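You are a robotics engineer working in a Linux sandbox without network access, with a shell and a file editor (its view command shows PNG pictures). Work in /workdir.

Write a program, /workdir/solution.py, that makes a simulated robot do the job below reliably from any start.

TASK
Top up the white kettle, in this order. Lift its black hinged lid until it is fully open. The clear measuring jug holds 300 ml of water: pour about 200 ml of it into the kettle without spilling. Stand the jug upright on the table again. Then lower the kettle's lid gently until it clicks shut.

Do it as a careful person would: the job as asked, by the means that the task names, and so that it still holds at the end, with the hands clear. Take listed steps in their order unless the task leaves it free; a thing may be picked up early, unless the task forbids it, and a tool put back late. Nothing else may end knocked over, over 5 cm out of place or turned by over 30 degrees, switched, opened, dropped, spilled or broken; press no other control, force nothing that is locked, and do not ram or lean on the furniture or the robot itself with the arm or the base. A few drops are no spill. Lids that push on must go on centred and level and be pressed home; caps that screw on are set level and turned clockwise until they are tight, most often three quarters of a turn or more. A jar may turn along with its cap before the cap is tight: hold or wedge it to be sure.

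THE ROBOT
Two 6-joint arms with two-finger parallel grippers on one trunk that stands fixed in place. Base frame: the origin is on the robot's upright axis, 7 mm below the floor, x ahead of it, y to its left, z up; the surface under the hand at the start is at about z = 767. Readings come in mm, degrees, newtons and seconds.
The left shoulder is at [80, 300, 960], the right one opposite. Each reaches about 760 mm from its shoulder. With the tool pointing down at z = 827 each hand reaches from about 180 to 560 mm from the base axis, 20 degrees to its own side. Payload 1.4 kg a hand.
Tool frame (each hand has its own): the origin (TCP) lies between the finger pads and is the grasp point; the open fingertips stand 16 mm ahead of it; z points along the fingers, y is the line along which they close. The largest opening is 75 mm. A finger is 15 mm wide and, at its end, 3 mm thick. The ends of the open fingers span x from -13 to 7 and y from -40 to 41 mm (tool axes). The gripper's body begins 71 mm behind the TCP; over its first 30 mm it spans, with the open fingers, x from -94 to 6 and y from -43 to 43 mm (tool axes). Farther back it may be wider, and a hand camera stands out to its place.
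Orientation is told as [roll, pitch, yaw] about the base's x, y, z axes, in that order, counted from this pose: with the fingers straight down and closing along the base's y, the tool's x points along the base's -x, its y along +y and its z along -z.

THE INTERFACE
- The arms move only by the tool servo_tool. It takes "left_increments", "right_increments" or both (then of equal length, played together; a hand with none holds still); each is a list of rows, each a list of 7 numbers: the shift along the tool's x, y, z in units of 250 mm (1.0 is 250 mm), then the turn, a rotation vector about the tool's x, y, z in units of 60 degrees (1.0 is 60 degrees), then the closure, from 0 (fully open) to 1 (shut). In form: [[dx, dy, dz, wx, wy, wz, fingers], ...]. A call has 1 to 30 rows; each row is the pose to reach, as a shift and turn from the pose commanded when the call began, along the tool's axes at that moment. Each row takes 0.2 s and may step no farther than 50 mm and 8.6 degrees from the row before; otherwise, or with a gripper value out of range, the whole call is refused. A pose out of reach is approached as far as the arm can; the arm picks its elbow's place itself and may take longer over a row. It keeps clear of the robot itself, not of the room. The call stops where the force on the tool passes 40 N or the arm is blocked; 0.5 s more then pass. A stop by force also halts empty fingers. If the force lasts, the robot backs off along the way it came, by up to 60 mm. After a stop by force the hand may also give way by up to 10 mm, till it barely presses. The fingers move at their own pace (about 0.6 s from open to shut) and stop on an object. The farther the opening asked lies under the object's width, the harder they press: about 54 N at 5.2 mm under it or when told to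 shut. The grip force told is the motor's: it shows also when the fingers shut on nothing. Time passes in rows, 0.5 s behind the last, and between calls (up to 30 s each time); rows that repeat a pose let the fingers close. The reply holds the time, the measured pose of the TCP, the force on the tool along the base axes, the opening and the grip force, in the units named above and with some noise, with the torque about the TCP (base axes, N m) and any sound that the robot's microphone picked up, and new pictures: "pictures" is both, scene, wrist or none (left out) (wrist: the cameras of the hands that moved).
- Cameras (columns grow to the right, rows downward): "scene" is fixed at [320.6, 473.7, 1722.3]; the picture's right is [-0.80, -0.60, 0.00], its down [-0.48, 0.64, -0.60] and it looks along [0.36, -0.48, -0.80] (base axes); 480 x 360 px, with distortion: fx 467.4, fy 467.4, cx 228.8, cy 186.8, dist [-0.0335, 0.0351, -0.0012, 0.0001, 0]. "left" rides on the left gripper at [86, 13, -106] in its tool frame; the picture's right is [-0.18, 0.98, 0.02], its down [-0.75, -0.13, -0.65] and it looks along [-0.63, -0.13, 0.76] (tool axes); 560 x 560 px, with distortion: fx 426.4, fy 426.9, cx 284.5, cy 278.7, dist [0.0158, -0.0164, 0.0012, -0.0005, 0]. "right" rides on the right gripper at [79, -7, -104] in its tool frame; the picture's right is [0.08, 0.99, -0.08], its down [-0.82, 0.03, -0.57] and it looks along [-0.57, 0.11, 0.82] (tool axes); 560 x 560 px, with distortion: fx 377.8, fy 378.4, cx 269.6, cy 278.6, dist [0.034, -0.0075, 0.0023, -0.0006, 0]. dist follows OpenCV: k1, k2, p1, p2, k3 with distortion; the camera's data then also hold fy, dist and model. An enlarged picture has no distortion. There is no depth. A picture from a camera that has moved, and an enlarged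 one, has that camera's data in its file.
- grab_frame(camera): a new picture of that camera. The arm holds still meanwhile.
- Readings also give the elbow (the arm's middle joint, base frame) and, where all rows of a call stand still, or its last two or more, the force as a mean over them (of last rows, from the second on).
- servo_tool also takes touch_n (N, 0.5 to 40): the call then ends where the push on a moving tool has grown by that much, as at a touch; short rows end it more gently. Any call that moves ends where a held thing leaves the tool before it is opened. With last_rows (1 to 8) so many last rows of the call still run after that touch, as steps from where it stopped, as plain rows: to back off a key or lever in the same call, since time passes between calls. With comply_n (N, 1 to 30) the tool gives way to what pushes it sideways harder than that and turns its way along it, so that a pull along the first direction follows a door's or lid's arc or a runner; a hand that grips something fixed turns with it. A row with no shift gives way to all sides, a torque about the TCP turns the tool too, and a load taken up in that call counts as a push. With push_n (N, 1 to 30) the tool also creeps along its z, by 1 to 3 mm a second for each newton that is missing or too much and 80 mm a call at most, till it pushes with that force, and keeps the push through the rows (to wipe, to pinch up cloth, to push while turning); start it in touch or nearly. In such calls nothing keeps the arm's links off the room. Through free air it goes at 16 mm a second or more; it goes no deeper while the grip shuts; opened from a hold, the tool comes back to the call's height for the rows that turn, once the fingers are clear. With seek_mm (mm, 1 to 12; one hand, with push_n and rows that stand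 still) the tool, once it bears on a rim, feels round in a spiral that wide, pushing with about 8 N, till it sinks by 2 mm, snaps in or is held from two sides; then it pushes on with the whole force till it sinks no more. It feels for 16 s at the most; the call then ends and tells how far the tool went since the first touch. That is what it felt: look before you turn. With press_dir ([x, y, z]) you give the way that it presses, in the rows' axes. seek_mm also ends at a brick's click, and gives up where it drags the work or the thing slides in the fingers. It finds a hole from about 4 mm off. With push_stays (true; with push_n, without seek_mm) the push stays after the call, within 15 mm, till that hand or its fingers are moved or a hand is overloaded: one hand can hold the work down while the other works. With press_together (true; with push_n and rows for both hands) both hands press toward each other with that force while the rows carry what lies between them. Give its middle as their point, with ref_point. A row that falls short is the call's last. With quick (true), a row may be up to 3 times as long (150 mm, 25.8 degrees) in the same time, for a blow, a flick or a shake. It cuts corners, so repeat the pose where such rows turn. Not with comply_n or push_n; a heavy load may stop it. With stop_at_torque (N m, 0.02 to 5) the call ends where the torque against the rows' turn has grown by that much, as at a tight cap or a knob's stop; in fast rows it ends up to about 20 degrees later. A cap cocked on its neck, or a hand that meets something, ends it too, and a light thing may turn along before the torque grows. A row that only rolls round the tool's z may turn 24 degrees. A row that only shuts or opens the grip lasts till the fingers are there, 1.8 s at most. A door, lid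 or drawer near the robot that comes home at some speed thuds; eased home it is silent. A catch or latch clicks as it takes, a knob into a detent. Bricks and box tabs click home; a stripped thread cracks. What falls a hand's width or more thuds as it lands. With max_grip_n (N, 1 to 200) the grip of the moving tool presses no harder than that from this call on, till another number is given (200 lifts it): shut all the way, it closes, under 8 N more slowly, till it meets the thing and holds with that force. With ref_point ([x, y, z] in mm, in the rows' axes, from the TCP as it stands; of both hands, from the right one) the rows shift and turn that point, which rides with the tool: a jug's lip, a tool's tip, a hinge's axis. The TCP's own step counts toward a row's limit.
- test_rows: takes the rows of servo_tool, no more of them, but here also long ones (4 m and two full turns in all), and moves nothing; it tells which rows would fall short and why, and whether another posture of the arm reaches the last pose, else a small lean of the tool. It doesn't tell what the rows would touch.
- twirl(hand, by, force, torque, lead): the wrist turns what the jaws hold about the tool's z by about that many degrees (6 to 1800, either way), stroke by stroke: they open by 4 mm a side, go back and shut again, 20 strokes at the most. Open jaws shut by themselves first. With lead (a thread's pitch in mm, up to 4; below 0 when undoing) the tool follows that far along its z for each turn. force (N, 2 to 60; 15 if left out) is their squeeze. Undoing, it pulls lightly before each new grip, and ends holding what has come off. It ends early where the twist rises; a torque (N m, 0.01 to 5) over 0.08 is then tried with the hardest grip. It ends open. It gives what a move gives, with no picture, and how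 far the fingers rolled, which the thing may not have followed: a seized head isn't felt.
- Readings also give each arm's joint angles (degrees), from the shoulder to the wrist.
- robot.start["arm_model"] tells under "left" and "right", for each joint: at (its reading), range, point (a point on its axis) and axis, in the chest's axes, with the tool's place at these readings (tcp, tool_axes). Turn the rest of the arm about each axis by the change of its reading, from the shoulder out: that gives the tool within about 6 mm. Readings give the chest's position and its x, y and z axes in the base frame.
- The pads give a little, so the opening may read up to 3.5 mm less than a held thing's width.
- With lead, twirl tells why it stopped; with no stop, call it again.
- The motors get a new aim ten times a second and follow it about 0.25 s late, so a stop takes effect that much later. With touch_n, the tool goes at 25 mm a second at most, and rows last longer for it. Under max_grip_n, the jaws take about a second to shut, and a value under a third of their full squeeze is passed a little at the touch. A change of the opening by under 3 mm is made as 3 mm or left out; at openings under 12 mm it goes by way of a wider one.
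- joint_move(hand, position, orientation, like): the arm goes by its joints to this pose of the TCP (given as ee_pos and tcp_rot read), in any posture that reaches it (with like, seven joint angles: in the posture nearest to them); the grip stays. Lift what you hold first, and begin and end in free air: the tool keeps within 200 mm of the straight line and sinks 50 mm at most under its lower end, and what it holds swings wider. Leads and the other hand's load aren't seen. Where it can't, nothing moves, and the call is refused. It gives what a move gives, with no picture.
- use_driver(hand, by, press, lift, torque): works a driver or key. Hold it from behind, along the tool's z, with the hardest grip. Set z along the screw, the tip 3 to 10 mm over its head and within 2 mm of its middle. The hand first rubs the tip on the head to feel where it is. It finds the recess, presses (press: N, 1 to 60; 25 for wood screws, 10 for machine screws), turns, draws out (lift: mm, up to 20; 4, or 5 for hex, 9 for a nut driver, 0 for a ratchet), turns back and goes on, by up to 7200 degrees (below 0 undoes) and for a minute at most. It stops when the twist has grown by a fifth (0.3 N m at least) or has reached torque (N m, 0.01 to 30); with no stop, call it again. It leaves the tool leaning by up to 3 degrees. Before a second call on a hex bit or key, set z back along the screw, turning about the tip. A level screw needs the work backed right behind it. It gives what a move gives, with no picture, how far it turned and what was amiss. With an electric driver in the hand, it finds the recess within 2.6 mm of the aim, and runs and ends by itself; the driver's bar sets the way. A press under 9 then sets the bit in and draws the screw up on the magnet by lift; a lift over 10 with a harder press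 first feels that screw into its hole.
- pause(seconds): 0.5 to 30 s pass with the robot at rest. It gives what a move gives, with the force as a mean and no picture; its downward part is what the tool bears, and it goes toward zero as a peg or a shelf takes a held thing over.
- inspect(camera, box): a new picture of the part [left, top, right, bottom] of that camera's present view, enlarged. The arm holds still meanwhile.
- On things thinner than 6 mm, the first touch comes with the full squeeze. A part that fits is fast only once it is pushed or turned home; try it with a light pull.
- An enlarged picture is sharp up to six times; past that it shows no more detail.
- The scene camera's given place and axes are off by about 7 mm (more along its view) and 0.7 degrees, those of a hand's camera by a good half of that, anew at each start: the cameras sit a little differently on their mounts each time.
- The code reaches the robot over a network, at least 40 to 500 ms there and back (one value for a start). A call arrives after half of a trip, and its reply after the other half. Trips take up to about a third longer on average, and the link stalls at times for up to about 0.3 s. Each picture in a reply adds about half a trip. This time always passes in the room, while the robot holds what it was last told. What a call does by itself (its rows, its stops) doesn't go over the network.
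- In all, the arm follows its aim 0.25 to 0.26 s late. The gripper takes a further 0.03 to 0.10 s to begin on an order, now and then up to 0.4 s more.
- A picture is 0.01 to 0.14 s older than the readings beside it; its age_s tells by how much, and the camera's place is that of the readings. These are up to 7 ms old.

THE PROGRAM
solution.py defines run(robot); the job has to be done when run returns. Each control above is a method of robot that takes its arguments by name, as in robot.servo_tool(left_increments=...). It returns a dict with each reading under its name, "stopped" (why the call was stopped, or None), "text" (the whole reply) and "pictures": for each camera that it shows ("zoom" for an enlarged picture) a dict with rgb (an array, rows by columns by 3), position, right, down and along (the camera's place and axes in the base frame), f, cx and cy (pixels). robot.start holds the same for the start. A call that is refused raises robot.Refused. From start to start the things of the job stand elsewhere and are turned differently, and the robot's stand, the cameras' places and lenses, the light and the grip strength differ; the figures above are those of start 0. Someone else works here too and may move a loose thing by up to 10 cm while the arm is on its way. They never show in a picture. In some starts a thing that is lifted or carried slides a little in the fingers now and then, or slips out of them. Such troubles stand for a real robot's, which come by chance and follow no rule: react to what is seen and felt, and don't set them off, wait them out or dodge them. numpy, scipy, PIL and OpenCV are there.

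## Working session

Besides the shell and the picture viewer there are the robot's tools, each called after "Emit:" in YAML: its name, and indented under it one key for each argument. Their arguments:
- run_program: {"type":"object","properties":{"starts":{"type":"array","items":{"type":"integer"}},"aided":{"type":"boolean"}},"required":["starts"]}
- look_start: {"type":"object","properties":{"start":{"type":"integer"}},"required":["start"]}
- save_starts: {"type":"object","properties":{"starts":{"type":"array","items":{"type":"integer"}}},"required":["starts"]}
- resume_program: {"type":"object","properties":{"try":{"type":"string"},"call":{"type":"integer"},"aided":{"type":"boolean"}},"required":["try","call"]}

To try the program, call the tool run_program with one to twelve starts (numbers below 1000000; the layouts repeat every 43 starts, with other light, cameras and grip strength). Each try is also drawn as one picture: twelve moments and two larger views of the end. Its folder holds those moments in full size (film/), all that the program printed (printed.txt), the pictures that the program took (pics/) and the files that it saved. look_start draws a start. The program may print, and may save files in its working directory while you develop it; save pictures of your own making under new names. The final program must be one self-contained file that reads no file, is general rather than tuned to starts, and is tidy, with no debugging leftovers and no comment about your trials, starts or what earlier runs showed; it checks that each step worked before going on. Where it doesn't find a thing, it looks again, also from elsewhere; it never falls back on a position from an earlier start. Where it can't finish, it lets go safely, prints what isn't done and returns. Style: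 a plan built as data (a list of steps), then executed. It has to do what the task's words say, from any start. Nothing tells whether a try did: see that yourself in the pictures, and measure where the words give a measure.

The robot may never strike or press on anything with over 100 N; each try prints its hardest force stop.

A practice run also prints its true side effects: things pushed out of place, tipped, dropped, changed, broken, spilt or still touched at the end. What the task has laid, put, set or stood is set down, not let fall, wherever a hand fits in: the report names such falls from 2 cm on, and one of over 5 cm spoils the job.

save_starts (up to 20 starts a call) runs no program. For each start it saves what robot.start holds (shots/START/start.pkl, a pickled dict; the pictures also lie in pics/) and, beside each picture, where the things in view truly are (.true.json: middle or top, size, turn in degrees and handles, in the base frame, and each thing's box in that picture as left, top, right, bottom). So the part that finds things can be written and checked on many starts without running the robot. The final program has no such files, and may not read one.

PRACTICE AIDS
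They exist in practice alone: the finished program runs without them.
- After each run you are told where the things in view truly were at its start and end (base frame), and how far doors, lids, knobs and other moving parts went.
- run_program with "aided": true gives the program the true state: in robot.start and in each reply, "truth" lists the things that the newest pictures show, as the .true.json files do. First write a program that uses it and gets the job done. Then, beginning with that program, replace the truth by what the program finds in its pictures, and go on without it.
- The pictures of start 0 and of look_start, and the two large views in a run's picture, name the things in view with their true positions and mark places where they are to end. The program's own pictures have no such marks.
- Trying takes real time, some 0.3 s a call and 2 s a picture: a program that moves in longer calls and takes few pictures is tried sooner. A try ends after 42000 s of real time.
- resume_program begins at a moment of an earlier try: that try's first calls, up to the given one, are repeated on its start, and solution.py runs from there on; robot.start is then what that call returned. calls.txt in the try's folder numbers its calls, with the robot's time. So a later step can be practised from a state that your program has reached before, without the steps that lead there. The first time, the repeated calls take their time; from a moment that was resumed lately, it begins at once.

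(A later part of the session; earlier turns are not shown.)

```bash
cd /workdir/dev && cat src/70_arm.py src/80_job.py
```

```text
# ---------------------------------------------------------------- moving an arm

STIFFNESS = np.array([80, 80, 80, 10, 10, 10]) * 1000.  # N mm for each radian that a joint gives way
FRICTION = np.radians([0.22, 0.62, 0.58, 0.42, 0.42, 0.38])  # so far a moving joint trails its command
BRISK, STEADY, GENTLE = (34, 6), (16, 3.5), (6, 2)  # mm and degrees a row
NO_FORCE = np.zeros(3)


class Arm:
    """Brings the true tool where it is wanted, allowing for the joints' offsets, friction and softness."""

    def __init__(self, robot, belief, hand):
        self.robot, self.belief, self.hand = robot, belief, hand
        self.commanded = read_tool(robot.start, hand)
        self.aim = inverse(hand, self.commanded)[0]
        self.lead, self.trim = np.zeros(6), np.zeros(6)
        self.gap, self.sounds = FULL_GAP, ""

    @property
    def joints(self):
        return self.belief.true_joints(self.hand)

    @property
    def tool(self):
        return self.belief.frame(self.hand)

    def give(self, joints, force, point):
        """How far the joints give way when a point of the tool bears with a force."""
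        places = apply(forward(self.hand, joints[:, None] + 1e-4 * np.eye(7, 6, -1)), point)
        return ((places[:, 1:] - places[:, :1]) / 1e-4 * np.reshape(force, (-1, 1, 3))).sum(-1) / STIFFNESS

    def pass_through(self, joints, pace, gap=None, force=NO_FORCE, point=(0, 0, 0), wait=0.2):
        """Move through true joint angles with an eased start and end, then wait for some seconds."""
        joints, gap = np.reshape(joints, (-1, 6)), self.gap if gap is None else gap
        aims = joints - self.belief.offsets(self.hand) + self.trim + self.give(joints, force, point)
        aims = np.linspace(np.vstack([self.aim, aims[:-1]]), aims, 8, axis=1).reshape(-1, 6)
        tools = forward(self.hand, aims)
        strides = norm(six_of(inv(tools[:-1]) @ tools[1:]).reshape(-1, 2, 3), axis=-1) / pace
        along = np.r_[0, np.cumsum(strides.max(1))]
        count = int(along[-1]) + 3
        speed = np.minimum(np.minimum(np.arange(count) + 1, count - np.arange(count)), 3)
        rows, gaps = [self.commanded], []
        for part in np.r_[np.cumsum(speed) / speed.sum(), np.ones(round(wait / 0.2))]:
            aim = np.array([np.interp(part * along[-1], along, one) for one in aims.T])
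            self.lead, self.aim = np.clip(self.lead + 4 * (aim - self.aim), -FRICTION, FRICTION), aim
            steps = between(rows[-1], forward(self.hand, aim + self.lead), 49, 8.4)
            rows.extend(steps)
            gaps.extend([self.gap + min(part, 1) * (gap - self.gap)] * len(steps))
        for call in np.array_split(np.arange(len(gaps)), -(-len(gaps) // 30)):
            self.send(np.array(rows)[call + 1], np.array(gaps)[call])

    def send(self, rows, gaps):
        steps = six_of(inv(self.commanded) @ rows) / [250, 250, 250, 60, 60, 60]
        closures = np.clip(1 - gaps / FULL_GAP, 0, 1)
        reply = self.robot.servo_tool(**{self.hand + "_increments": np.c_[steps, closures].tolist()})
        self.commanded, self.gap = rows[-1], gaps[-1]
        self.take_in(reply)
        if reply["stopped"] or any("out of reach" in key for key in reply):
            self.start_anew(reply)
            raise Setback(f"the {self.hand} arm stopped: {reply['stopped'] or 'out of reach'}")

    def take_in(self, reply):
        self.belief.moved(self.hand, read_tool(reply, self.hand))
        self.belief.gaps[self.hand] = reply[self.hand + "_finger_gap"]
        self.sounds += str(reply.get("heard", ""))

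    def start_anew(self, reply):
        """After a move that was cut short, agree with the robot on what is commanded."""
        self.commanded = read_tool(reply, self.hand)
        self.aim, self.lead, self.trim = inverse(self.hand, self.commanded)[0], np.zeros(6), np.zeros(6)
        if not reply["stopped"]:
            self.take_in(self.robot.joint_move(hand=self.hand, position=reply[self.hand + "_ee_pos"],
                                               orientation=reply[self.hand + "_tcp_rot"]))

    def follow(self, tools, pace=GENTLE, **how):
        joints, spare = inverse(self.hand, np.asarray(tools))
        if spare.min() < -1.5:
            raise Setback(f"the {self.hand} arm is at the end of its reach")
        self.pass_through(joints, pace, **how)

    def reach(self, tool, pace=GENTLE, spot=(0, 0, 0), lever=0.7, **how):
        """Move to a pose in free air, and trim away what a spot of the tool falls short by.

        A degree counts as so many mm as lever tells. The big joints stick and slip, so the wrist does the fine work.
        """
        self.follow(tool, pace, **how)
        for _ in range(3):
            tools = forward(self.hand, self.joints + np.radians(np.eye(7, 6, -1))) @ shift(*spot)
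            misses = six_of(inv(tool @ shift(*spot)) @ tools) * np.repeat([1, lever], 3)
            slopes = (misses[1:] - misses[0]).T
            if norm(misses[0, :3]) < 8:
                slopes[:, :3] = 0
            step = -np.linalg.solve(slopes.T @ slopes + np.diag([4, 4, 4, 1, 1, 1]), slopes.T @ misses[0])
            if norm(slopes @ step) < 2:
                break
            self.trim += np.radians(np.clip(0.8 * step, -3, 3))
            self.follow(tool, pace, **how)

    def rise(self, height, **how):
        """Go straight up, as far as the arm can."""
        tools = shift(z=np.linspace(0, height, 10)) @ self.tool
        joints, spare = inverse(self.hand, tools)
        self.pass_through(joints[np.minimum.accumulate(spare) >= min(spare[0], 0)], (10, 2), **how)

    def grip(self, gap):
        self.send(np.array([self.commanded] * 3), np.full(3, gap))

    def relax(self):
        """Stop pushing against whatever holds the tool."""
        self.trim = np.zeros(6)
        self.pass_through(self.joints, STEADY)
# ---------------------------------------------------------------- the steps

REST = {hand: np.radians([-10 * side, -40, 95, 75, 0, 70 * side]) for hand, side in SIDE.items()}
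EMPTY_JUG_N = 1.7


class Job:
    """The actions and checks that the plan is made of."""

    def __init__(self, robot):
        self.belief = Belief(robot.start)
        self.eyes = Eyes(robot, self.belief)
        self.arms = {hand: Arm(robot, self.belief, hand) for hand in SIDE}
        self.arm = self.arms["left"]  # the one at work
        self.twisted = 0  # how far the kettle has been turned
        self.heading = 0  # of the pour, in the kettle's frame
        self.water_at_first = self.water_before_pour = self.water_meant_to_stay = None

    @property
    def room(self):
        return Room.of(self.belief)

    @property
    def resting_room(self):
        return self.room._replace(arms={hand: chain(hand, REST[hand]) for hand in SIDE})

    @property
    def kettle(self):
        return self.belief.frame("kettle")

    @property
    def water(self):
        return volume_at(self.belief["level"])

    @property
    def poured(self):
        return self.water_before_pour - self.water if self.water_before_pour else 0

    @property
    def clicked(self):
        return any("click" in arm.sounds for arm in self.arms.values())

    @property
    def has_jug(self):
        return self.belief.holder and 0.8 < self.belief.gaps[self.arm.hand] < 16

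    def bearing_jug(self, water=None):
        """The force and its point with which the hand carries the jug, if it does."""
        if not self.belief.holder:
            return {}
        weight = EMPTY_JUG_N + 0.0098 * np.asarray(self.water if water is None else water)
        return {"force": weight[..., None] * UP, "point": apply(self.room.hold, (2, 0, 48))}

    # ---- getting about

    def travel(self, joints, gap=None):
        way = self.room.route(self.arm.hand, self.arm.joints, joints, max(self.arm.gap, gap or 0))
        self.arm.trim = np.zeros(6)
        self.arm.pass_through(way, STEADY if self.belief.holder else BRISK, gap, **self.bearing_jug())

    def travel_to(self, tool, gap=None):
        joints, spare = inverse(self.arm.hand, tool)
        if spare < 0:
            raise Setback(f"the {self.arm.hand} arm doesn't reach its goal")
        self.travel(joints, gap)

    def rest(self):
        if not self.hands_are_clear():
            self.travel(REST[self.arm.hand], FULL_GAP)

    def hands_are_clear(self):
        return all(norm(arm.joints - REST[hand]) < 0.2 for hand, arm in self.arms.items())

    def choose(self, ways, what):
        """Take the best of the ways that are open with both arms at rest, and put its arm to work."""
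        way = best_way(ways(self.resting_room), what)
        self.work_with(way.hand or self.arm.hand)
        return way.choice

    def work_with(self, hand):
        if hand != self.arm.hand:
            self.rest()
            self.arm = self.arms[hand]

    def raise_arms(self):
        """Go straight up at first, with the fingers together so that they hook nothing."""
        for hand, arm in self.arms.items():
            arm.grip(15)
            arm.rise(110)
            arm.pass_through([arm.joints - np.radians([0, 25, 0, 0, 0, 0]), REST[hand]], BRISK, FULL_GAP)

    # ---- looking

    def face(self, middle, distance, joints):
        hand = self.arm.hand
        ways = viewing_ways(self.room, hand, self.belief.mounts[hand], middle, distance, joints)
        self.travel_to(*best_way(ways, "a place to look from").choice, FULL_GAP)

    def find(self, name):
        """Search with the scene camera, and then with the hands' cameras from several places."""
        if self.eyes.search(name, "scene"):
            return
        for hand, x, y in (("left", 500, -150), ("right", 500, 150), ("right", 720, -150), ("right", 600, -550)):
            self.work_with(hand)
            self.face((x, y, self.belief["table"] + 70), 560, REST[hand])
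            if self.eyes.search(name, hand) or self.eyes.search(name, "scene"):
                return
        raise Setback(f"the {name} is nowhere to be seen")

    def find_things(self):
        self.find("kettle")
        self.find("jug")

    def things_are_found(self):
        return self.room.known

    def watch(self, name):
        """Make sure that a thing is still where it was, and measure it."""
        before, eyes, hand = self.belief.frame(name), self.eyes, self.arm.hand
        if not (eyes.from_afar("scene", name) | eyes.from_hand(hand, name) or eyes.from_afar(OTHER[hand], name)):
            raise Setback(f"the {name} doesn't show where it stood")
        if (abs(six_of(inv(before) @ self.belief.frame(name))) > [35, 35, 35, 15, 15, 15]).any():
            raise Setback(f"the {name} has moved")

    def look_at(self, name, joints):
        """Look at the whole of a thing, with the arm not far from some joint angles."""
        self.face(apply(self.belief.frame(name), LOOKS[name].middle), 2.3 * LOOKS[name].size, joints)
        self.watch(name)

    def learn_offsets(self, name, joints):
        """Look at a thing in unlike postures, as long as it's unsure how far the joints are off."""
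        for sign in np.sign(joints[5]) * np.array([-1, 1]):
            if self.belief.spread(self.arm.hand + " offset").max() > 0.55:
                self.look_at(name, np.r_[joints[:4], 0, sign * 1.2])

    def gauge(self, name, part, guesses):
        """Measure the lid's angle or the water's level afresh."""
        self.face(apply(self.belief.frame(name), LOOKS[name].middle), 2.3 * LOOKS[name].size, self.arm.joints)
        views = self.eyes.both_views(self.arm.hand, name)
        self.eyes.settle(name, views, part, guesses, 3)
        if not any([self.eyes.track(name, camera, view) for camera, view in views.items()]):
            raise Setback(f"the {name} doesn't show where it stood")
        return self.belief[part]

    def approach(self, name, hover, gap):
        """Come to a pose in a thing's frame, and measure the thing from there."""
        joints = inverse(self.arm.hand, self.belief.frame(name) @ hover)[0]
        self.learn_offsets(name, joints)
        self.look_at(name, joints)
        self.travel_to(self.belief.frame(name) @ hover, gap)
        self.watch(name)

    # ---- the kettle

    def take_knob(self, heading, slope):
        grip = lid_pose(self.belief["lid"]) @ on_knob(heading, slope)
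        self.approach("kettle", shift(z=35) @ grip, 55)
        self.arm.reach(self.kettle @ grip)
        self.arm.grip(0)
        if not 12 < self.belief.gaps[self.arm.hand] < 30:
            raise Setback("the fingers missed the knob")
        return inv(self.kettle) @ self.arm.tool

    def leave_knob(self):
        self.arm.relax()
        self.arm.grip(55)
        self.arm.rise(40)

    def twist_kettle(self, heading, slope, twist):
        grip = self.take_knob(heading, slope)
        x, y, yaw = self.belief["kettle"]
        self.arm.follow(self.kettle @ about("z", np.linspace(0, twist + 3 * np.sign(twist), 12)) @ grip, (12, 3))
        self.belief.suppose("kettle", [x, y, yaw + twist], [10, 10, 8])
        self.twisted += twist
        self.leave_knob()
        self.look_at("kettle", self.arm.joints)
        self.twisted += self.belief["kettle"][2] - yaw - twist

    def turn_kettle(self):
        choice = self.choose(twisting_ways, "the kettle")
        if choice:
            self.twist_kettle(*choice)

    def turn_kettle_back(self):
        if not self.kettle_is_back():
            self.twist_kettle(*self.choose(lambda room: knob_ways(room, -self.twisted), "the knob"), -self.twisted)

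    def lift_lid(self):
        """Lever the lid out of its catch with a fingertip in the spout, then raise it along its arc."""
        heading, side, last_slope = self.choose(fork_ways, "the lid")
        self.approach("kettle", fork(heading, side, (-66, 0, 220), 45, FULL_GAP), FULL_GAP)
        lever = self.kettle @ fork_in_spout(heading, side)
        self.arm.reach(lever[0], spot=(1, -side * FULL_GAP / 2, 16))
        self.arm.follow(lever[1:])
        self.belief.doubt = self.belief.loosened({"kettle": [4, 4, 3]})
        self.arm.follow(self.kettle @ fork_on_lid(heading, side, last_slope, [8, 14, 22], FULL_GAP))
        angles, gaps = np.linspace(22, 89, 12), np.linspace(FULL_GAP, 60, 12)
        arc = self.kettle @ fork_on_lid(heading, side, last_slope, angles, gaps)
        if arc[0, 2, 3] - self.arm.tool[2, 3] > 24:
            self.arm.follow(lever[[-2, 3, 0]])
            raise Setback("the lid's catch didn't give")
        self.arm.follow(arc, (9, 3), gap=60)
        self.belief.suppose("lid", LID_OPEN, 2)
        self.arm.trim = np.zeros(6)
        back = np.array([(0, 0, 2), (-8, 0, 10), (-60, 0, 15)]) @ self.kettle[:3, :3].T
        self.arm.follow(pose(place=back) @ self.arm.tool, (10, 3))

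    def lower_lid(self):
        """Draw the lid out of its upright rest, and let it down on a finger until it lies on its catch."""
        heading, side, slope = self.choose(fork_ways, "the lid")
        hook, gaps = fork_over_lid(heading, side, slope)
        self.approach("kettle", shift(-25, 0, 24) @ hook[0], gaps[0])
        self.arm.reach(self.kettle @ shift(z=16) @ hook[0], spot=(1, side * gaps[0] / 2, 16))
        self.arm.follow(self.kettle @ shift(z=-4) @ hook[0])
        self.arm.follow(self.kettle @ shift(z=-4) @ hook, gap=gaps[-1])
        self.arm.follow(self.kettle @ fork_on_lid(heading, side, slope, [52, 44, 36], np.array([41, 50, 60])), gap=60)
        for arm in self.arms.values():
            arm.sounds = ""
        tips = [(-30, 0, 194), (-38, 0, 191), (-50, 0, 196), (-66, 0, 220)]
        way_out = fork(heading, side, tips, [22, 34, 40, 40], 60)
        self.arm.follow(self.kettle @ np.vstack([fork_on_lid(heading, side, slope, [28, 20, 12], 60), way_out]), (4, 2))
        self.belief.suppose("lid", 3, 2)
        self.belief.doubt = self.belief.loosened({"kettle": [3, 3, 2]})

    def press_lid(self):
        """Hold the knob and bear down on it, harder and harder, until the catch clicks."""
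        self.take_knob(*self.choose(lambda room: knob_ways(room, 0), "the knob"))
        joints = inverse(self.arm.hand, shift(z=-3) @ self.arm.tool)[0]
        self.arm.trim = np.zeros(6)
        for newtons in (10, 17, 23, 28):
            self.arm.pass_through(joints, (14, 3), force=-newtons * UP)
            if self.clicked:
                break
        self.belief.suppose("lid", 1, 2)
        self.arm.pass_through(joints, (14, 3))
        self.leave_knob()

    def lid_is_open(self):
        return self.gauge("kettle", "lid", LID_GUESSES) > LID_OPEN - 6

    def lid_is_down(self):
        return self.gauge("kettle", "lid", LID_GUESSES) < 12

    def lid_is_shut(self):
        return self.clicked and self.gauge("kettle", "lid", LID_GUESSES) < 6

    def kettle_is_back(self):
        return abs(self.twisted) < 15

    # ---- the jug

    def sees_held_jug(self, in_haste=False):
        """Measure how the jug sits in the fingers. Tells whether it showed."""
        eyes, hand = self.eyes, self.arm.hand
        self.belief.doubt = self.belief.loosened({"hold": CREEP, hand + " play": PLAY})
        views = eyes.both_views(hand, "jug")
        if not in_haste:
            eyes.follow_slide(views)
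        seen = eyes.track("jug", hand, views[hand])
        return eyes.track("jug", "scene", views["scene"], may_have_slid=not seen) or seen

    def watch_held_jug(self):
        if not (self.has_jug and self.sees_held_jug()):
            raise Setback("the jug doesn't show in the hand")

    def lift_jug(self, grip):
        self.approach("jug", shift(z=42) @ grip, PINCH_GAP)
        self.water_at_first = self.water_at_first or self.water
        self.arm.reach(self.belief.frame("jug") @ grip)
        self.arm.grip(0)
        self.belief.took_jug(self.arm.hand)
        if not self.has_jug:
            raise Setback("the fingers missed the jug's wall")
        self.arm.trim = np.zeros(6)
        self.arm.follow(shift(z=[0, 42]) @ self.arm.tool, (10, 2), **self.bearing_jug())
        self.watch_held_jug()

    def put_jug(self, goal, places):
        """Stand the jug at one of some places, let go once the table bears it, and draw the fingers out."""
        def tool(height):
            return shift(z=self.belief["table"] - place[2, 3] + height) @ place @ inv(self.room.hold)

        place, = best_way(standing_ways(self.room, self.arm.hand, goal, places), "the table").choice
        self.travel_to(tool(40))
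        self.watch_held_jug()
        self.arm.reach(tool(16), lever=2, **self.bearing_jug())
        self.arm.follow(tool(-6), (4, 1), **self.bearing_jug())
        self.arm.follow(tool(-3), (8, 2))
        self.let_jug_go()

    def let_jug_go(self):
        self.arm.relax()
        self.arm.grip(PINCH_GAP)
        self.belief.left_jug()
        self.arm.rise(46)

    def bring_jug(self):
        """Stand the jug anew where it can't be taken for pouring as it stands."""
        for _ in range(3):
            room = self.resting_room
            pours = serving_costs(room)
            as_it_stands = min(way.cost for way in serving_ways(room, pours))
            if as_it_stands < SHIFTING_COST + 0.5:
                return
            self.rest()
            ways = [Way(as_it_stands, None, None), *shifting_ways(room, pours, self.free_places())]
            choice = self.choose(lambda room: ways, "the jug")
            if not choice:
                return
            grip, goal = choice
            self.lift_jug(grip)
            self.put_jug(goal, goal[:3, 3] + polar(*grid([0, 20], np.arange(0, 360, 45)), 0))
            self.look_at("jug", self.arm.joints)

    def free_places(self):
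        """Where the jug stands, and bare places close by or toward the robot and the kettle."""
        jug = self.belief.stand("jug")[:3, 3]
        goals = np.array([*SHOULDER.values(), self.kettle[:3, 3], self.kettle[:3, 3] - (250, 0, 0)])
        farther = np.multiply.outer([110, 175, 240], unit((goals - jug) * (1, 1, 0))).reshape(-1, 3)
        places = jug + np.vstack([polar(50, np.arange(0, 360, 45), 0), farther])
        return np.vstack([jug, places[self.eyes.bare_table("scene", places)]])

    def take_jug(self):
        self.lift_jug(*self.choose(lambda room: serving_ways(room, serving_costs(room)), "the jug"))

    def pouring(self, tilt):
        return self.kettle @ tipped(self.heading, tilt) @ inv(self.room.hold)

    def aim_jug(self):
        """Bring the jug's lip over the kettle's mouth, tipped nearly so far that the water runs."""
        if not self.eyes.from_afar("scene", "kettle"):
            self.eyes.search("kettle", "scene")
        hand, dry = self.arm.hand, tilt_keeping(self.water) - 9.5
        costs, headings = pouring_costs(self.room, hand, inv(self.room.hold)[None])
        self.heading, = best_way([cheapest(hand, costs, headings)], "the kettle's mouth").choice
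        self.travel_to(self.pouring(35))
        self.watch_held_jug()
        self.watch("kettle")
        self.arm.follow(self.pouring(np.linspace(35, dry, 5)), STEADY, **self.bearing_jug())
        self.eyes.from_hand(hand, "kettle")
        self.watch_held_jug()
        self.arm.reach(self.pouring(dry), spot=apply(self.room.hold, LIP), lever=3, **self.bearing_jug())

    def pour(self):
        """Pour most of what is due, see how far the jug really leans, and tip it on for the rest.

        The flow is kept up throughout, since a trickle would run down the jug's wall.
        The arm's rising as its load runs out is allowed for, and so is the shortfall of a pour before this one.
        """
        self.water_before_pour = self.water_before_pour or self.water
        water, goal = self.water, self.water_before_pour - POURED_ML
        if self.water_meant_to_stay:
            goal -= np.clip(0.7 * (water - self.water_meant_to_stay), 0, ABOUT_ML)
        tilts = np.linspace(tilt_of(self.belief.frame("jug")), tilt_keeping(goal), 8)
        loads = np.minimum(kept_at(tilts - OVERTILT), water)
        down, back = self.pouring(tilts), self.pouring(np.linspace(tilts[-1], 35, 6))
        try:
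            self.arm.follow(down, (9, 2.5), **self.bearing_jug(loads))
            self.sees_held_jug(in_haste=True)
            self.belief.suppose("level", level_of(goal), 3)
            seen, wanted = tilt_of(self.belief.frame("jug")), tilts[-1] + OVERTILT
            rest = min(kept_at(seen), water) - kept_at(wanted)
            last = self.pouring(tilt_of(down[-1] @ self.room.hold) + wanted - seen)
            self.arm.follow(last, wait=0.4, **self.bearing_jug(loads[-1] - rest))
            self.water_meant_to_stay = goal
        finally:
            nearest = norm((back - self.arm.tool)[:, :3, :3], axis=(1, 2)).argmin()
            self.arm.follow(back[nearest:], (24, 5), **self.bearing_jug())

    def stand_jug(self):
        self.put_jug(self.room.jug, self.free_places())

    def enough_is_poured(self):
        """See that the jug stands upright, and read from it how much has gone."""
        self.gauge("jug", "level", self.belief["level"] + np.array([0, -6, 6]))
        return self.poured > POURED_ML - SHORT_ML

    # ---- after a setback

    def let_go(self):
        """Put down what is held, and draw the hand back."""
        if self.has_jug:
            self.stand_jug()
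        else:
            if self.belief.holder:
                self.belief.left_jug()
            self.arm.relax()
            self.arm.grip(max(self.arm.gap, PINCH_GAP))
            self.arm.rise(45)
        self.rest()

    def recover(self):
        self.let_go()
        self.find_things()
```

```bash
cd /workdir/dev && cat src/90_plan.py; cd ../runs; for d in 049_start273161 049_start653546; do ls $d $d/film $d/pics; cat $d/printed.txt; done
```

```text
# ---------------------------------------------------------------- the plan

Step = namedtuple("Step", "what actions check")
PLAN = [
    Step("raise the arms", [Job.raise_arms], Job.hands_are_clear),
    Step("find the kettle and the jug", [Job.find_things], Job.things_are_found),
    Step("lift the lid", [Job.turn_kettle, Job.lift_lid], Job.lid_is_open),
    Step("pour, and stand the jug", [Job.bring_jug, Job.take_jug, Job.aim_jug, Job.pour, Job.stand_jug],
         Job.enough_is_poured),
    Step("lower the lid", [Job.lower_lid], Job.lid_is_down),
    Step("click the lid shut", [Job.press_lid], Job.lid_is_shut),
    Step("leave the kettle turned as it was", [Job.turn_kettle_back], Job.kettle_is_back),
    Step("take the hands clear", [Job.rest], Job.hands_are_clear),
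]
TRIES = 6


def carry_out(job, step, troubles):
    """Do a step until its check holds. Tells whether it does."""
    for attempt in range(TRIES):
        try:
            if attempt:
                job.recover()
                if step.check(job):
                    return True
            for action in step.actions:
                action(job)
            if step.check(job):
                return True
            print(f"{step.what}: the check doesn't hold yet")
        except troubles as trouble:
            print(f"{step.what}: {trouble}")
    return False


def run(robot):
    job, troubles = Job(robot), (Setback, robot.Refused, ValueError)
    for number, step in enumerate(PLAN):
        if not carry_out(job, step, troubles):
            try:
                job.let_go()
            except troubles as trouble:
                print(f"let go: {trouble}")
            print("Not done:", "; ".join(step.what for step in PLAN[number:]))
            return
    print(f"Poured {job.poured:.0f} of {job.water_before_pour:.0f} ml; the jug stands and the lid is shut.")
    if job.poured > POURED_ML + ABOUT_ML:
        print(f"Not done to measure: that is more than about {POURED_ML} ml.")
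    if job.water_at_first - job.water_before_pour > ABOUT_ML:
        print(f"Not done without spilling: the jug held {job.water_at_first:.0f} ml at first.")
049_start273161:
calls.txt
film
film.png
pics
printed.txt
solution.py

049_start273161/film:
00_0s.png
01_31s.png
02_76s.png
03_118s.png
04_157s.png
05_193s.png
06_236s.png
07_297s.png
08_352s.png
09_408s.png
10_440s.png
11_479s.png

049_start273161/pics:
000_left.json
000_left.png
000_right.json
000_right.png
000_scene.json
000_scene.png
010_scene.json
010_scene.png
011_zoom.json
011_zoom.png
012_scene.json
012_scene.png
013_zoom.json
013_zoom.png
016_zoom.json
016_zoom.png
017_left.json
017_left.png
020_zoom.json
020_zoom.png
021_left.json
021_left.png
023_zoom.json
023_zoom.png
024_left.json
024_left.png
027_zoom.json
027_zoom.png
028_left.json
028_left.png
037_left.json
037_left.png
039_zoom.json
039_zoom.png
043_zoom.json
043_zoom.png
044_right.json
044_right.png
046_zoom.json
046_zoom.png
047_right.json
047_right.png
050_zoom.json
050_zoom.png
051_right.json
051_right.png
054_zoom.json
054_zoom.png
055_right.json
055_right.png
060_right.json
060_right.png
061_zoom.json
061_zoom.png
062_zoom.json
062_zoom.png
071_scene.json
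071_scene.png
072_zoom.json
072_zoom.png
073_scene.json
073_scene.png
074_zoom.json
074_zoom.png
075_zoom.json
075_zoom.png
076_zoom.json
076_zoom.png
077_zoom.json
077_zoom.png
080_left.json
080_left.png
081_zoom.json
081_zoom.png
082_zoom.json
082_zoom.png
083_zoom.json
083_zoom.png
084_zoom.json
084_zoom.png
085_scene.json
085_scene.png
086_zoom.json
086_zoom.png
087_zoom.json
087_zoom.png
088_zoom.json
088_zoom.png
089_zoom.json
089_zoom.png
093_right.json
093_right.png
094_zoom.json
094_zoom.png
095_zoom.json
095_zoom.png
096_zoom.json
096_zoom.png
097_zoom.json
097_zoom.png
099_scene.json
099_scene.png
100_zoom.json
100_zoom.png
101_zoom.json
101_zoom.png
102_zoom.json
102_zoom.png
103_zoom.json
103_zoom.png
105_right.json
105_right.png
106_zoom.json
106_zoom.png
108_zoom.json
108_zoom.png
109_zoom.json
109_zoom.png
110_zoom.json
110_zoom.png
111_scene.json
111_scene.png
112_zoom.json
112_zoom.png
113_zoom.json
113_zoom.png
114_zoom.json
114_zoom.png
115_zoom.json
115_zoom.png
117_right.json
117_right.png
118_zoom.json
118_zoom.png
119_zoom.json
119_zoom.png
121_zoom.json
121_zoom.png
122_zoom.json
122_zoom.png
123_scene.json
123_scene.png
124_zoom.json
124_zoom.png
125_zoom.json
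125_zoom.png
126_zoom.json
126_zoom.png
127_zoom.json
127_zoom.png
133_scene.json
133_scene.png
134_zoom.json
134_zoom.png
135_scene.json
135_scene.png
136_zoom.json
136_zoom.png
137_zoom.json
137_zoom.png
138_zoom.json
138_zoom.png
139_zoom.json
139_zoom.png
141_left.json
141_left.png
142_zoom.json
142_zoom.png
143_zoom.json
143_zoom.png
144_zoom.json
144_zoom.png
146_zoom.json
146_zoom.png
147_scene.json
147_scene.png
148_zoom.json
148_zoom.png
149_zoom.json
149_zoom.png
150_zoom.json
150_zoom.png
151_zoom.json
151_zoom.png
154_right.json
154_right.png
155_zoom.json
155_zoom.png
156_zoom.json
156_zoom.png
158_zoom.json
158_zoom.png
159_zoom.json
159_zoom.png
160_scene.json
160_scene.png
161_zoom.json
161_zoom.png
162_zoom.json
162_zoom.png
163_zoom.json
163_zoom.png
164_zoom.json
164_zoom.png
166_right.json
166_right.png
167_zoom.json
167_zoom.png
168_zoom.json
168_zoom.png
169_zoom.json
169_zoom.png
170_zoom.json
170_zoom.png
172_scene.json
172_scene.png
173_zoom.json
173_zoom.png
174_zoom.json
174_zoom.png
175_zoom.json
175_zoom.png
176_zoom.json
176_zoom.png
178_right.json
178_right.png
179_zoom.json
179_zoom.png
180_zoom.json
180_zoom.png
181_zoom.json
181_zoom.png
182_zoom.json
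182_zoom.png
183_scene.json
183_scene.png
184_zoom.json
184_zoom.png
185_zoom.json
185_zoom.png
186_zoom.json
186_zoom.png
187_zoom.json
187_zoom.png
192_scene.json
192_scene.png
193_zoom.json
193_zoom.png
194_scene.json
194_scene.png
195_zoom.json
195_zoom.png
196_zoom.json
196_zoom.png
197_zoom.json
197_zoom.png
198_zoom.json
198_zoom.png
200_left.json
200_left.png
201_zoom.json
201_zoom.png
202_zoom.json
202_zoom.png
203_zoom.json
203_zoom.png
204_zoom.json
204_zoom.png
205_scene.json
205_scene.png
206_zoom.json
206_zoom.png
207_zoom.json
207_zoom.png
208_zoom.json
208_zoom.png
209_zoom.json
209_zoom.png
212_right.json
212_right.png
213_zoom.json
213_zoom.png
214_zoom.json
214_zoom.png
215_zoom.json
215_zoom.png
216_zoom.json
216_zoom.png
218_scene.json
218_scene.png
219_zoom.json
219_zoom.png
220_zoom.json
220_zoom.png
221_zoom.json
221_zoom.png
222_zoom.json
222_zoom.png
224_right.json
224_right.png
225_zoom.json
225_zoom.png
226_zoom.json
226_zoom.png
227_zoom.json
227_zoom.png
228_zoom.json
228_zoom.png
229_scene.json
229_scene.png
230_zoom.json
230_zoom.png
231_zoom.json
231_zoom.png
232_zoom.json
232_zoom.png
233_zoom.json
233_zoom.png
235_right.json
235_right.png
236_zoom.json
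236_zoom.png
237_zoom.json
237_zoom.png
238_zoom.json
238_zoom.png
239_zoom.json
239_zoom.png
240_scene.json
240_scene.png
241_zoom.json
241_zoom.png
242_zoom.json
242_zoom.png
243_zoom.json
243_zoom.png
244_zoom.json
244_zoom.png
249_scene.json
249_scene.png
250_zoom.json
250_zoom.png
251_scene.json
251_scene.png
252_zoom.json
252_zoom.png
253_zoom.json
253_zoom.png
254_zoom.json
254_zoom.png
255_zoom.json
255_zoom.png
257_left.json
257_left.png
258_zoom.json
258_zoom.png
259_zoom.json
259_zoom.png
260_zoom.json
260_zoom.png
261_zoom.json
261_zoom.png
262_scene.json
262_scene.png
263_zoom.json
263_zoom.png
264_zoom.json
264_zoom.png
265_zoom.json
265_zoom.png
266_zoom.json
266_zoom.png
269_right.json
269_right.png
270_zoom.json
270_zoom.png
271_zoom.json
271_zoom.png
272_zoom.json
272_zoom.png
273_zoom.json
273_zoom.png
274_scene.json
274_scene.png
275_zoom.json
275_zoom.png
276_zoom.json
276_zoom.png
277_zoom.json
277_zoom.png
278_zoom.json
278_zoom.png
280_right.json
280_right.png
281_zoom.json
281_zoom.png
282_zoom.json
282_zoom.png
283_zoom.json
283_zoom.png
284_zoom.json
284_zoom.png
285_scene.json
285_scene.png
286_zoom.json
286_zoom.png
287_zoom.json
287_zoom.png
288_zoom.json
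288_zoom.png
289_zoom.json
289_zoom.png
291_right.json
291_right.png
292_zoom.json
292_zoom.png
293_zoom.json
293_zoom.png
294_zoom.json
294_zoom.png
295_zoom.json
295_zoom.png
296_scene.json
296_scene.png
297_zoom.json
297_zoom.png
298_zoom.json
298_zoom.png
299_zoom.json
299_zoom.png
300_zoom.json
300_zoom.png
305_scene.json
305_scene.png
306_zoom.json
306_zoom.png
307_scene.json
307_scene.png
308_zoom.json
308_zoom.png
309_zoom.json
309_zoom.png
310_zoom.json
310_zoom.png
311_zoom.json
311_zoom.png
313_left.json
313_left.png
314_zoom.json
314_zoom.png
315_zoom.json
315_zoom.png
316_zoom.json
316_zoom.png
317_zoom.json
317_zoom.png
318_scene.json
318_scene.png
319_zoom.json
319_zoom.png
320_zoom.json
320_zoom.png
321_zoom.json
321_zoom.png
322_zoom.json
322_zoom.png
325_right.json
325_right.png
326_zoom.json
326_zoom.png
327_zoom.json
327_zoom.png
328_zoom.json
328_zoom.png
329_zoom.json
329_zoom.png
330_scene.json
330_scene.png
331_zoom.json
331_zoom.png
332_zoom.json
332_zoom.png
333_zoom.json
333_zoom.png
334_zoom.json
334_zoom.png
336_right.json
336_right.png
337_zoom.json
337_zoom.png
338_zoom.json
338_zoom.png
339_zoom.json
339_zoom.png
340_zoom.json
340_zoom.png
341_scene.json
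341_scene.png
342_zoom.json
342_zoom.png
343_zoom.json
343_zoom.png
344_zoom.json
344_zoom.png
345_zoom.json
345_zoom.png
347_right.json
347_right.png
348_zoom.json
348_zoom.png
349_zoom.json
349_zoom.png
350_zoom.json
350_zoom.png
351_zoom.json
351_zoom.png
352_scene.json
352_scene.png
353_zoom.json
353_zoom.png
354_zoom.json
354_zoom.png
355_zoom.json
355_zoom.png
356_zoom.json
356_zoom.png
pour, and stand the jug: the right arm stopped: stopped in row 10 (right hand): the held thing left the tool; the commanded pose is now the measured one
pour, and stand the jug: the jug is nowhere to be seen
pour, and stand the jug: the jug is nowhere to be seen
pour, and stand the jug: the jug is nowhere to be seen
pour, and stand the jug: the jug is nowhere to be seen
pour, and stand the jug: the jug is nowhere to be seen
Not done: pour, and stand the jug; lower the lid; click the lid shut; leave the kettle turned as it was; take the hands clear
049_start653546:
calls.txt
film
film.png
pics
printed.txt
solution.py

049_start653546/film:
00_0s.png
01_21s.png
02_37s.png
03_60s.png
04_85s.png
05_108s.png
06_119s.png
07_149s.png
08_177s.png
09_202s.png
10_254s.png
11_294s.png

049_start653546/pics:
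000_left.json
000_left.png
000_right.json
000_right.png
000_scene.json
000_scene.png
010_scene.json
010_scene.png
011_zoom.json
011_zoom.png
012_scene.json
012_scene.png
013_zoom.json
013_zoom.png
016_zoom.json
016_zoom.png
017_left.json
017_left.png
020_zoom.json
020_zoom.png
021_left.json
021_left.png
023_zoom.json
023_zoom.png
024_left.json
024_left.png
027_zoom.json
027_zoom.png
028_left.json
028_left.png
037_left.json
037_left.png
038_zoom.json
038_zoom.png
043_zoom.json
043_zoom.png
044_right.json
044_right.png
047_zoom.json
047_zoom.png
048_right.json
048_right.png
050_zoom.json
050_zoom.png
051_right.json
051_right.png
054_zoom.json
054_zoom.png
055_right.json
055_right.png
060_right.json
060_right.png
061_zoom.json
061_zoom.png
062_zoom.json
062_zoom.png
071_scene.json
071_scene.png
072_zoom.json
072_zoom.png
073_scene.json
073_scene.png
074_zoom.json
074_zoom.png
076_right.json
076_right.png
077_zoom.json
077_zoom.png
081_zoom.json
081_zoom.png
082_right.json
082_right.png
085_zoom.json
085_zoom.png
086_right.json
086_right.png
088_zoom.json
088_zoom.png
089_right.json
089_right.png
092_zoom.json
092_zoom.png
093_right.json
093_right.png
098_right.json
098_right.png
099_zoom.json
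099_zoom.png
100_zoom.json
100_zoom.png
104_right.json
104_right.png
105_zoom.json
105_zoom.png
106_zoom.json
106_zoom.png
107_right.json
107_right.png
110_right.json
110_right.png
111_right.json
111_right.png
112_zoom.json
112_zoom.png
116_right.json
116_right.png
117_zoom.json
117_zoom.png
121_scene.json
121_scene.png
125_right.json
125_right.png
126_zoom.json
126_zoom.png
136_right.json
136_right.png
137_zoom.json
137_zoom.png
141_zoom.json
141_zoom.png
142_left.json
142_left.png
144_zoom.json
144_zoom.png
145_left.json
145_left.png
157_left.json
157_left.png
158_zoom.json
158_zoom.png
160_zoom.json
160_zoom.png
161_left.json
161_left.png
164_zoom.json
164_zoom.png
165_left.json
165_left.png
177_left.json
177_left.png
178_zoom.json
178_zoom.png
pour, and stand the jug: the right arm stopped: stopped in row 7 (right hand): the held thing left the tool; the commanded pose is now the measured one
Poured 187 of 277 ml; the jug stands and the lid is shut.
```

View /workdir/runs/049_start273161/film.png

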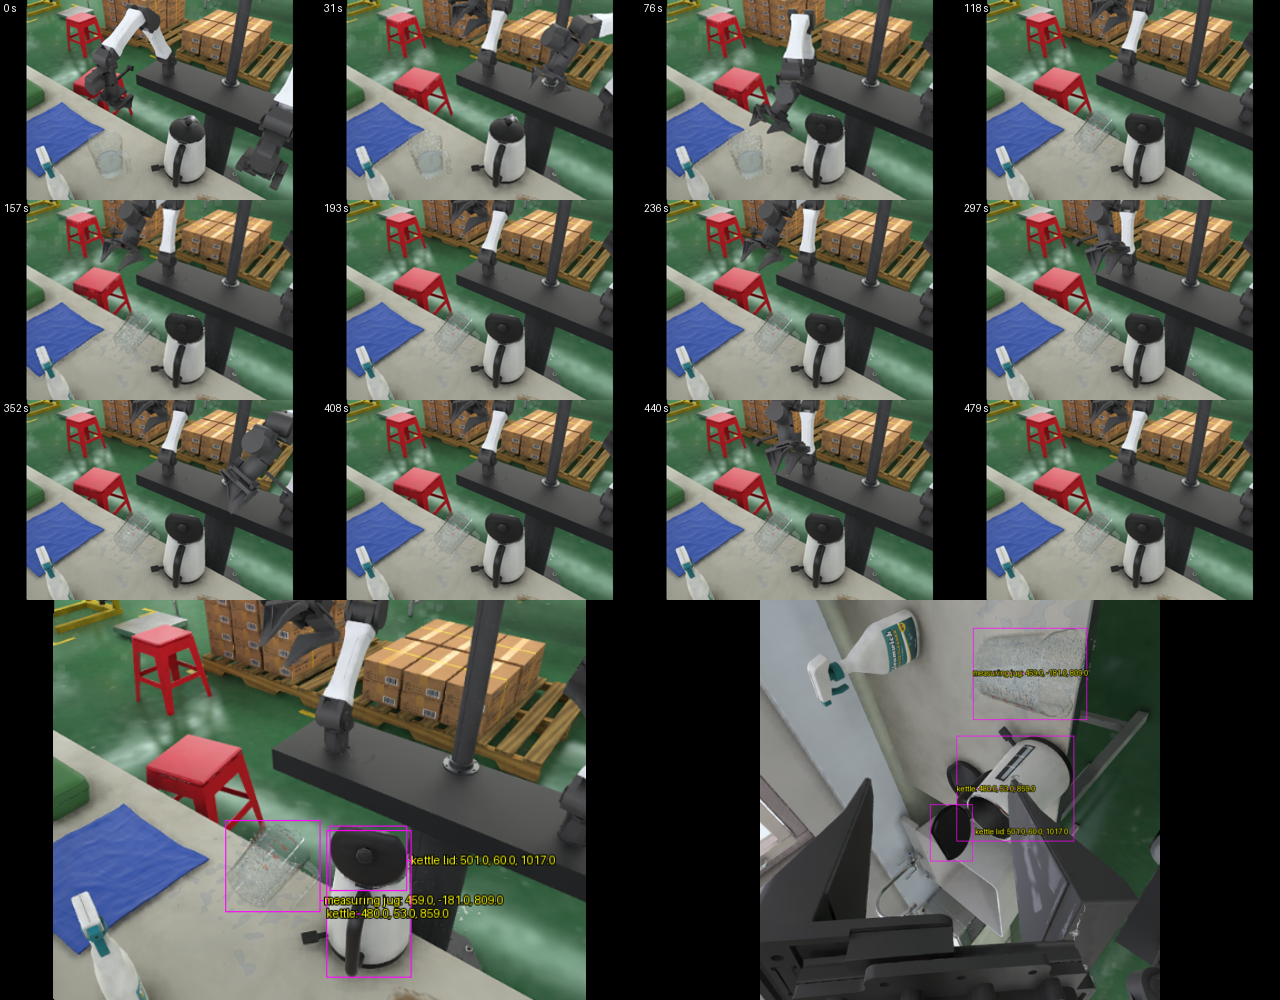

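View /workdir/runs/049_start653546/film.png

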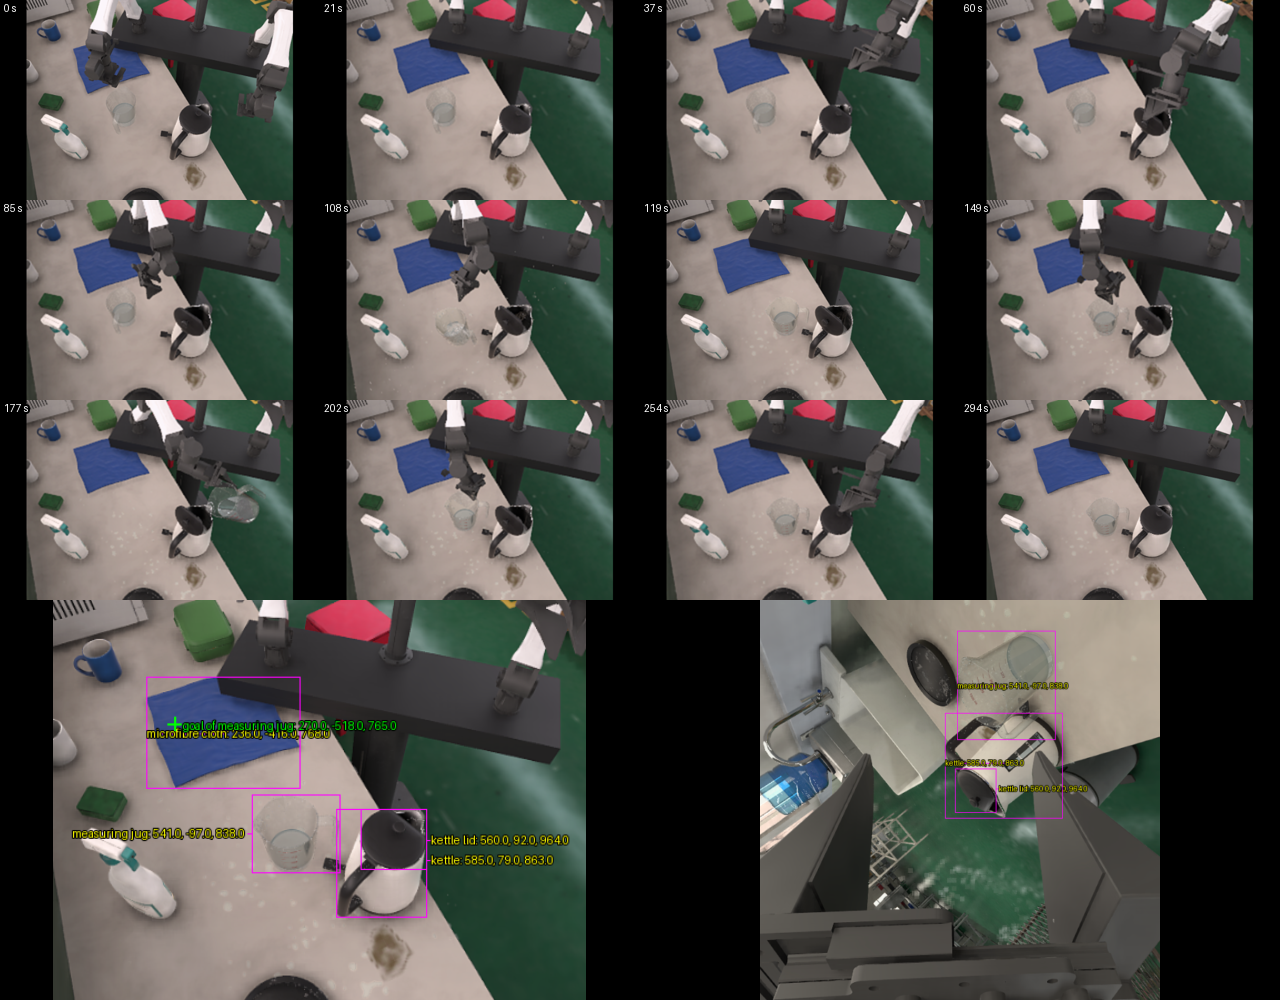

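```bash
cd /workdir/runs; for d in 049_start273161 049_start653546; do sed -n 50,72p $d/calls.txt | cut -c1-260; echo; done; grep -l "left the tool" */printed.txt | while read f; do echo $f; grep "left the tool" $f | cut -c1-150; done
```

```text
50 103.9 s servo_tool
51 105.3 s servo_tool
52 106.7 s servo_tool
53 108.9 s servo_tool
54 114.6 s servo_tool
55 114.7 s grab_frame
56 115.1 s inspect
57 118.1 s grab_frame
58 118.5 s inspect
59 119.5 s inspect
60 120.7 s inspect
61 121.7 s inspect
62 125.5 s servo_tool
63 125.6 s grab_frame
64 126.1 s inspect
65 127.6 s inspect
66 129.1 s inspect
67 130.6 s inspect
68 131.9 s grab_frame
69 132.3 s inspect
70 133.3 s inspect
71 134.6 s inspect
72 135.5 s inspect

50 106.2 s servo_tool
51 107.7 s servo_tool
52 109.1 s servo_tool
53 111.3 s servo_tool
54 115.9 s servo_tool
55 116.0 s grab_frame
56 116.5 s inspect
57 119.4 s grab_frame
58 120.0 s inspect
59 125.4 s servo_tool
60 125.6 s grab_frame
61 125.8 s inspect
62 133.5 s servo_tool
63 133.6 s inspect
64 134.1 s grab_frame
65 140.9 s servo_tool
66 141.0 s inspect
67 141.5 s grab_frame
68 145.0 s servo_tool
69 145.1 s inspect
70 145.5 s grab_frame
71 148.9 s servo_tool
72 149.0 s inspect

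022_start2/printed.txt
pour, and stand the jug: the right arm stopped: stopped in row 7 (right hand): the held thing left the tool; the commanded pose is now the measured on
022_start5/printed.txt
pour, and stand the jug: the left arm stopped: stopped in row 7 (left hand): the held thing left the tool; the commanded pose is now the measured one
029_start7/printed.txt
pour, and stand the jug: the right arm stopped: stopped in row 7 (right hand): the held thing left the tool; the commanded pose is now the measured on
pour, and stand the jug: the right arm stopped: stopped in row 9 (right hand): the held thing left the tool; the commanded pose is now the measured on
030_start14/printed.txt
pour, and stand the jug: the left arm stopped: stopped in row 10 (left hand): the held thing left the tool; the commanded pose is now the measured one
030_start50/printed.txt
pour, and stand the jug: the right arm stopped: stopped in row 14 (right hand): the held thing left the tool; the commanded pose is now the measured o
034_start74/printed.txt
pour, and stand the jug: the left arm stopped: stopped in row 13 (left hand): the held thing left the tool; the commanded pose is now the measured one
035_start677150/printed.txt
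pour, and stand the jug: the left arm stopped: stopped in row 10 (left hand): the held thing left the tool; the commanded pose is now the measured one
pour, and stand the jug: the left arm stopped: stopped in row 5 (left hand): the held thing left the tool; the commanded pose is now the measured one
045_start343749/printed.txt
pour, and stand the jug: the left arm stopped: stopped in row 10 (left hand): the held thing left the tool; the commanded pose is now the measured one
049_start205664/printed.txt
pour, and stand the jug: the right arm stopped: stopped in row 13 (right hand): the held thing left the tool; the commanded pose is now the measured o
pour, and stand the jug: the right arm stopped: stopped in row 13 (right hand): the held thing left the tool; the commanded pose is now the measured o
049_start273161/printed.txt
pour, and stand the jug: the right arm stopped: stopped in row 10 (right hand): the held thing left the tool; the commanded pose is now the measured o
049_start653546/printed.txt
pour, and stand the jug: the right arm stopped: stopped in row 7 (right hand): the held thing left the tool; the commanded pose is now the measured on
```

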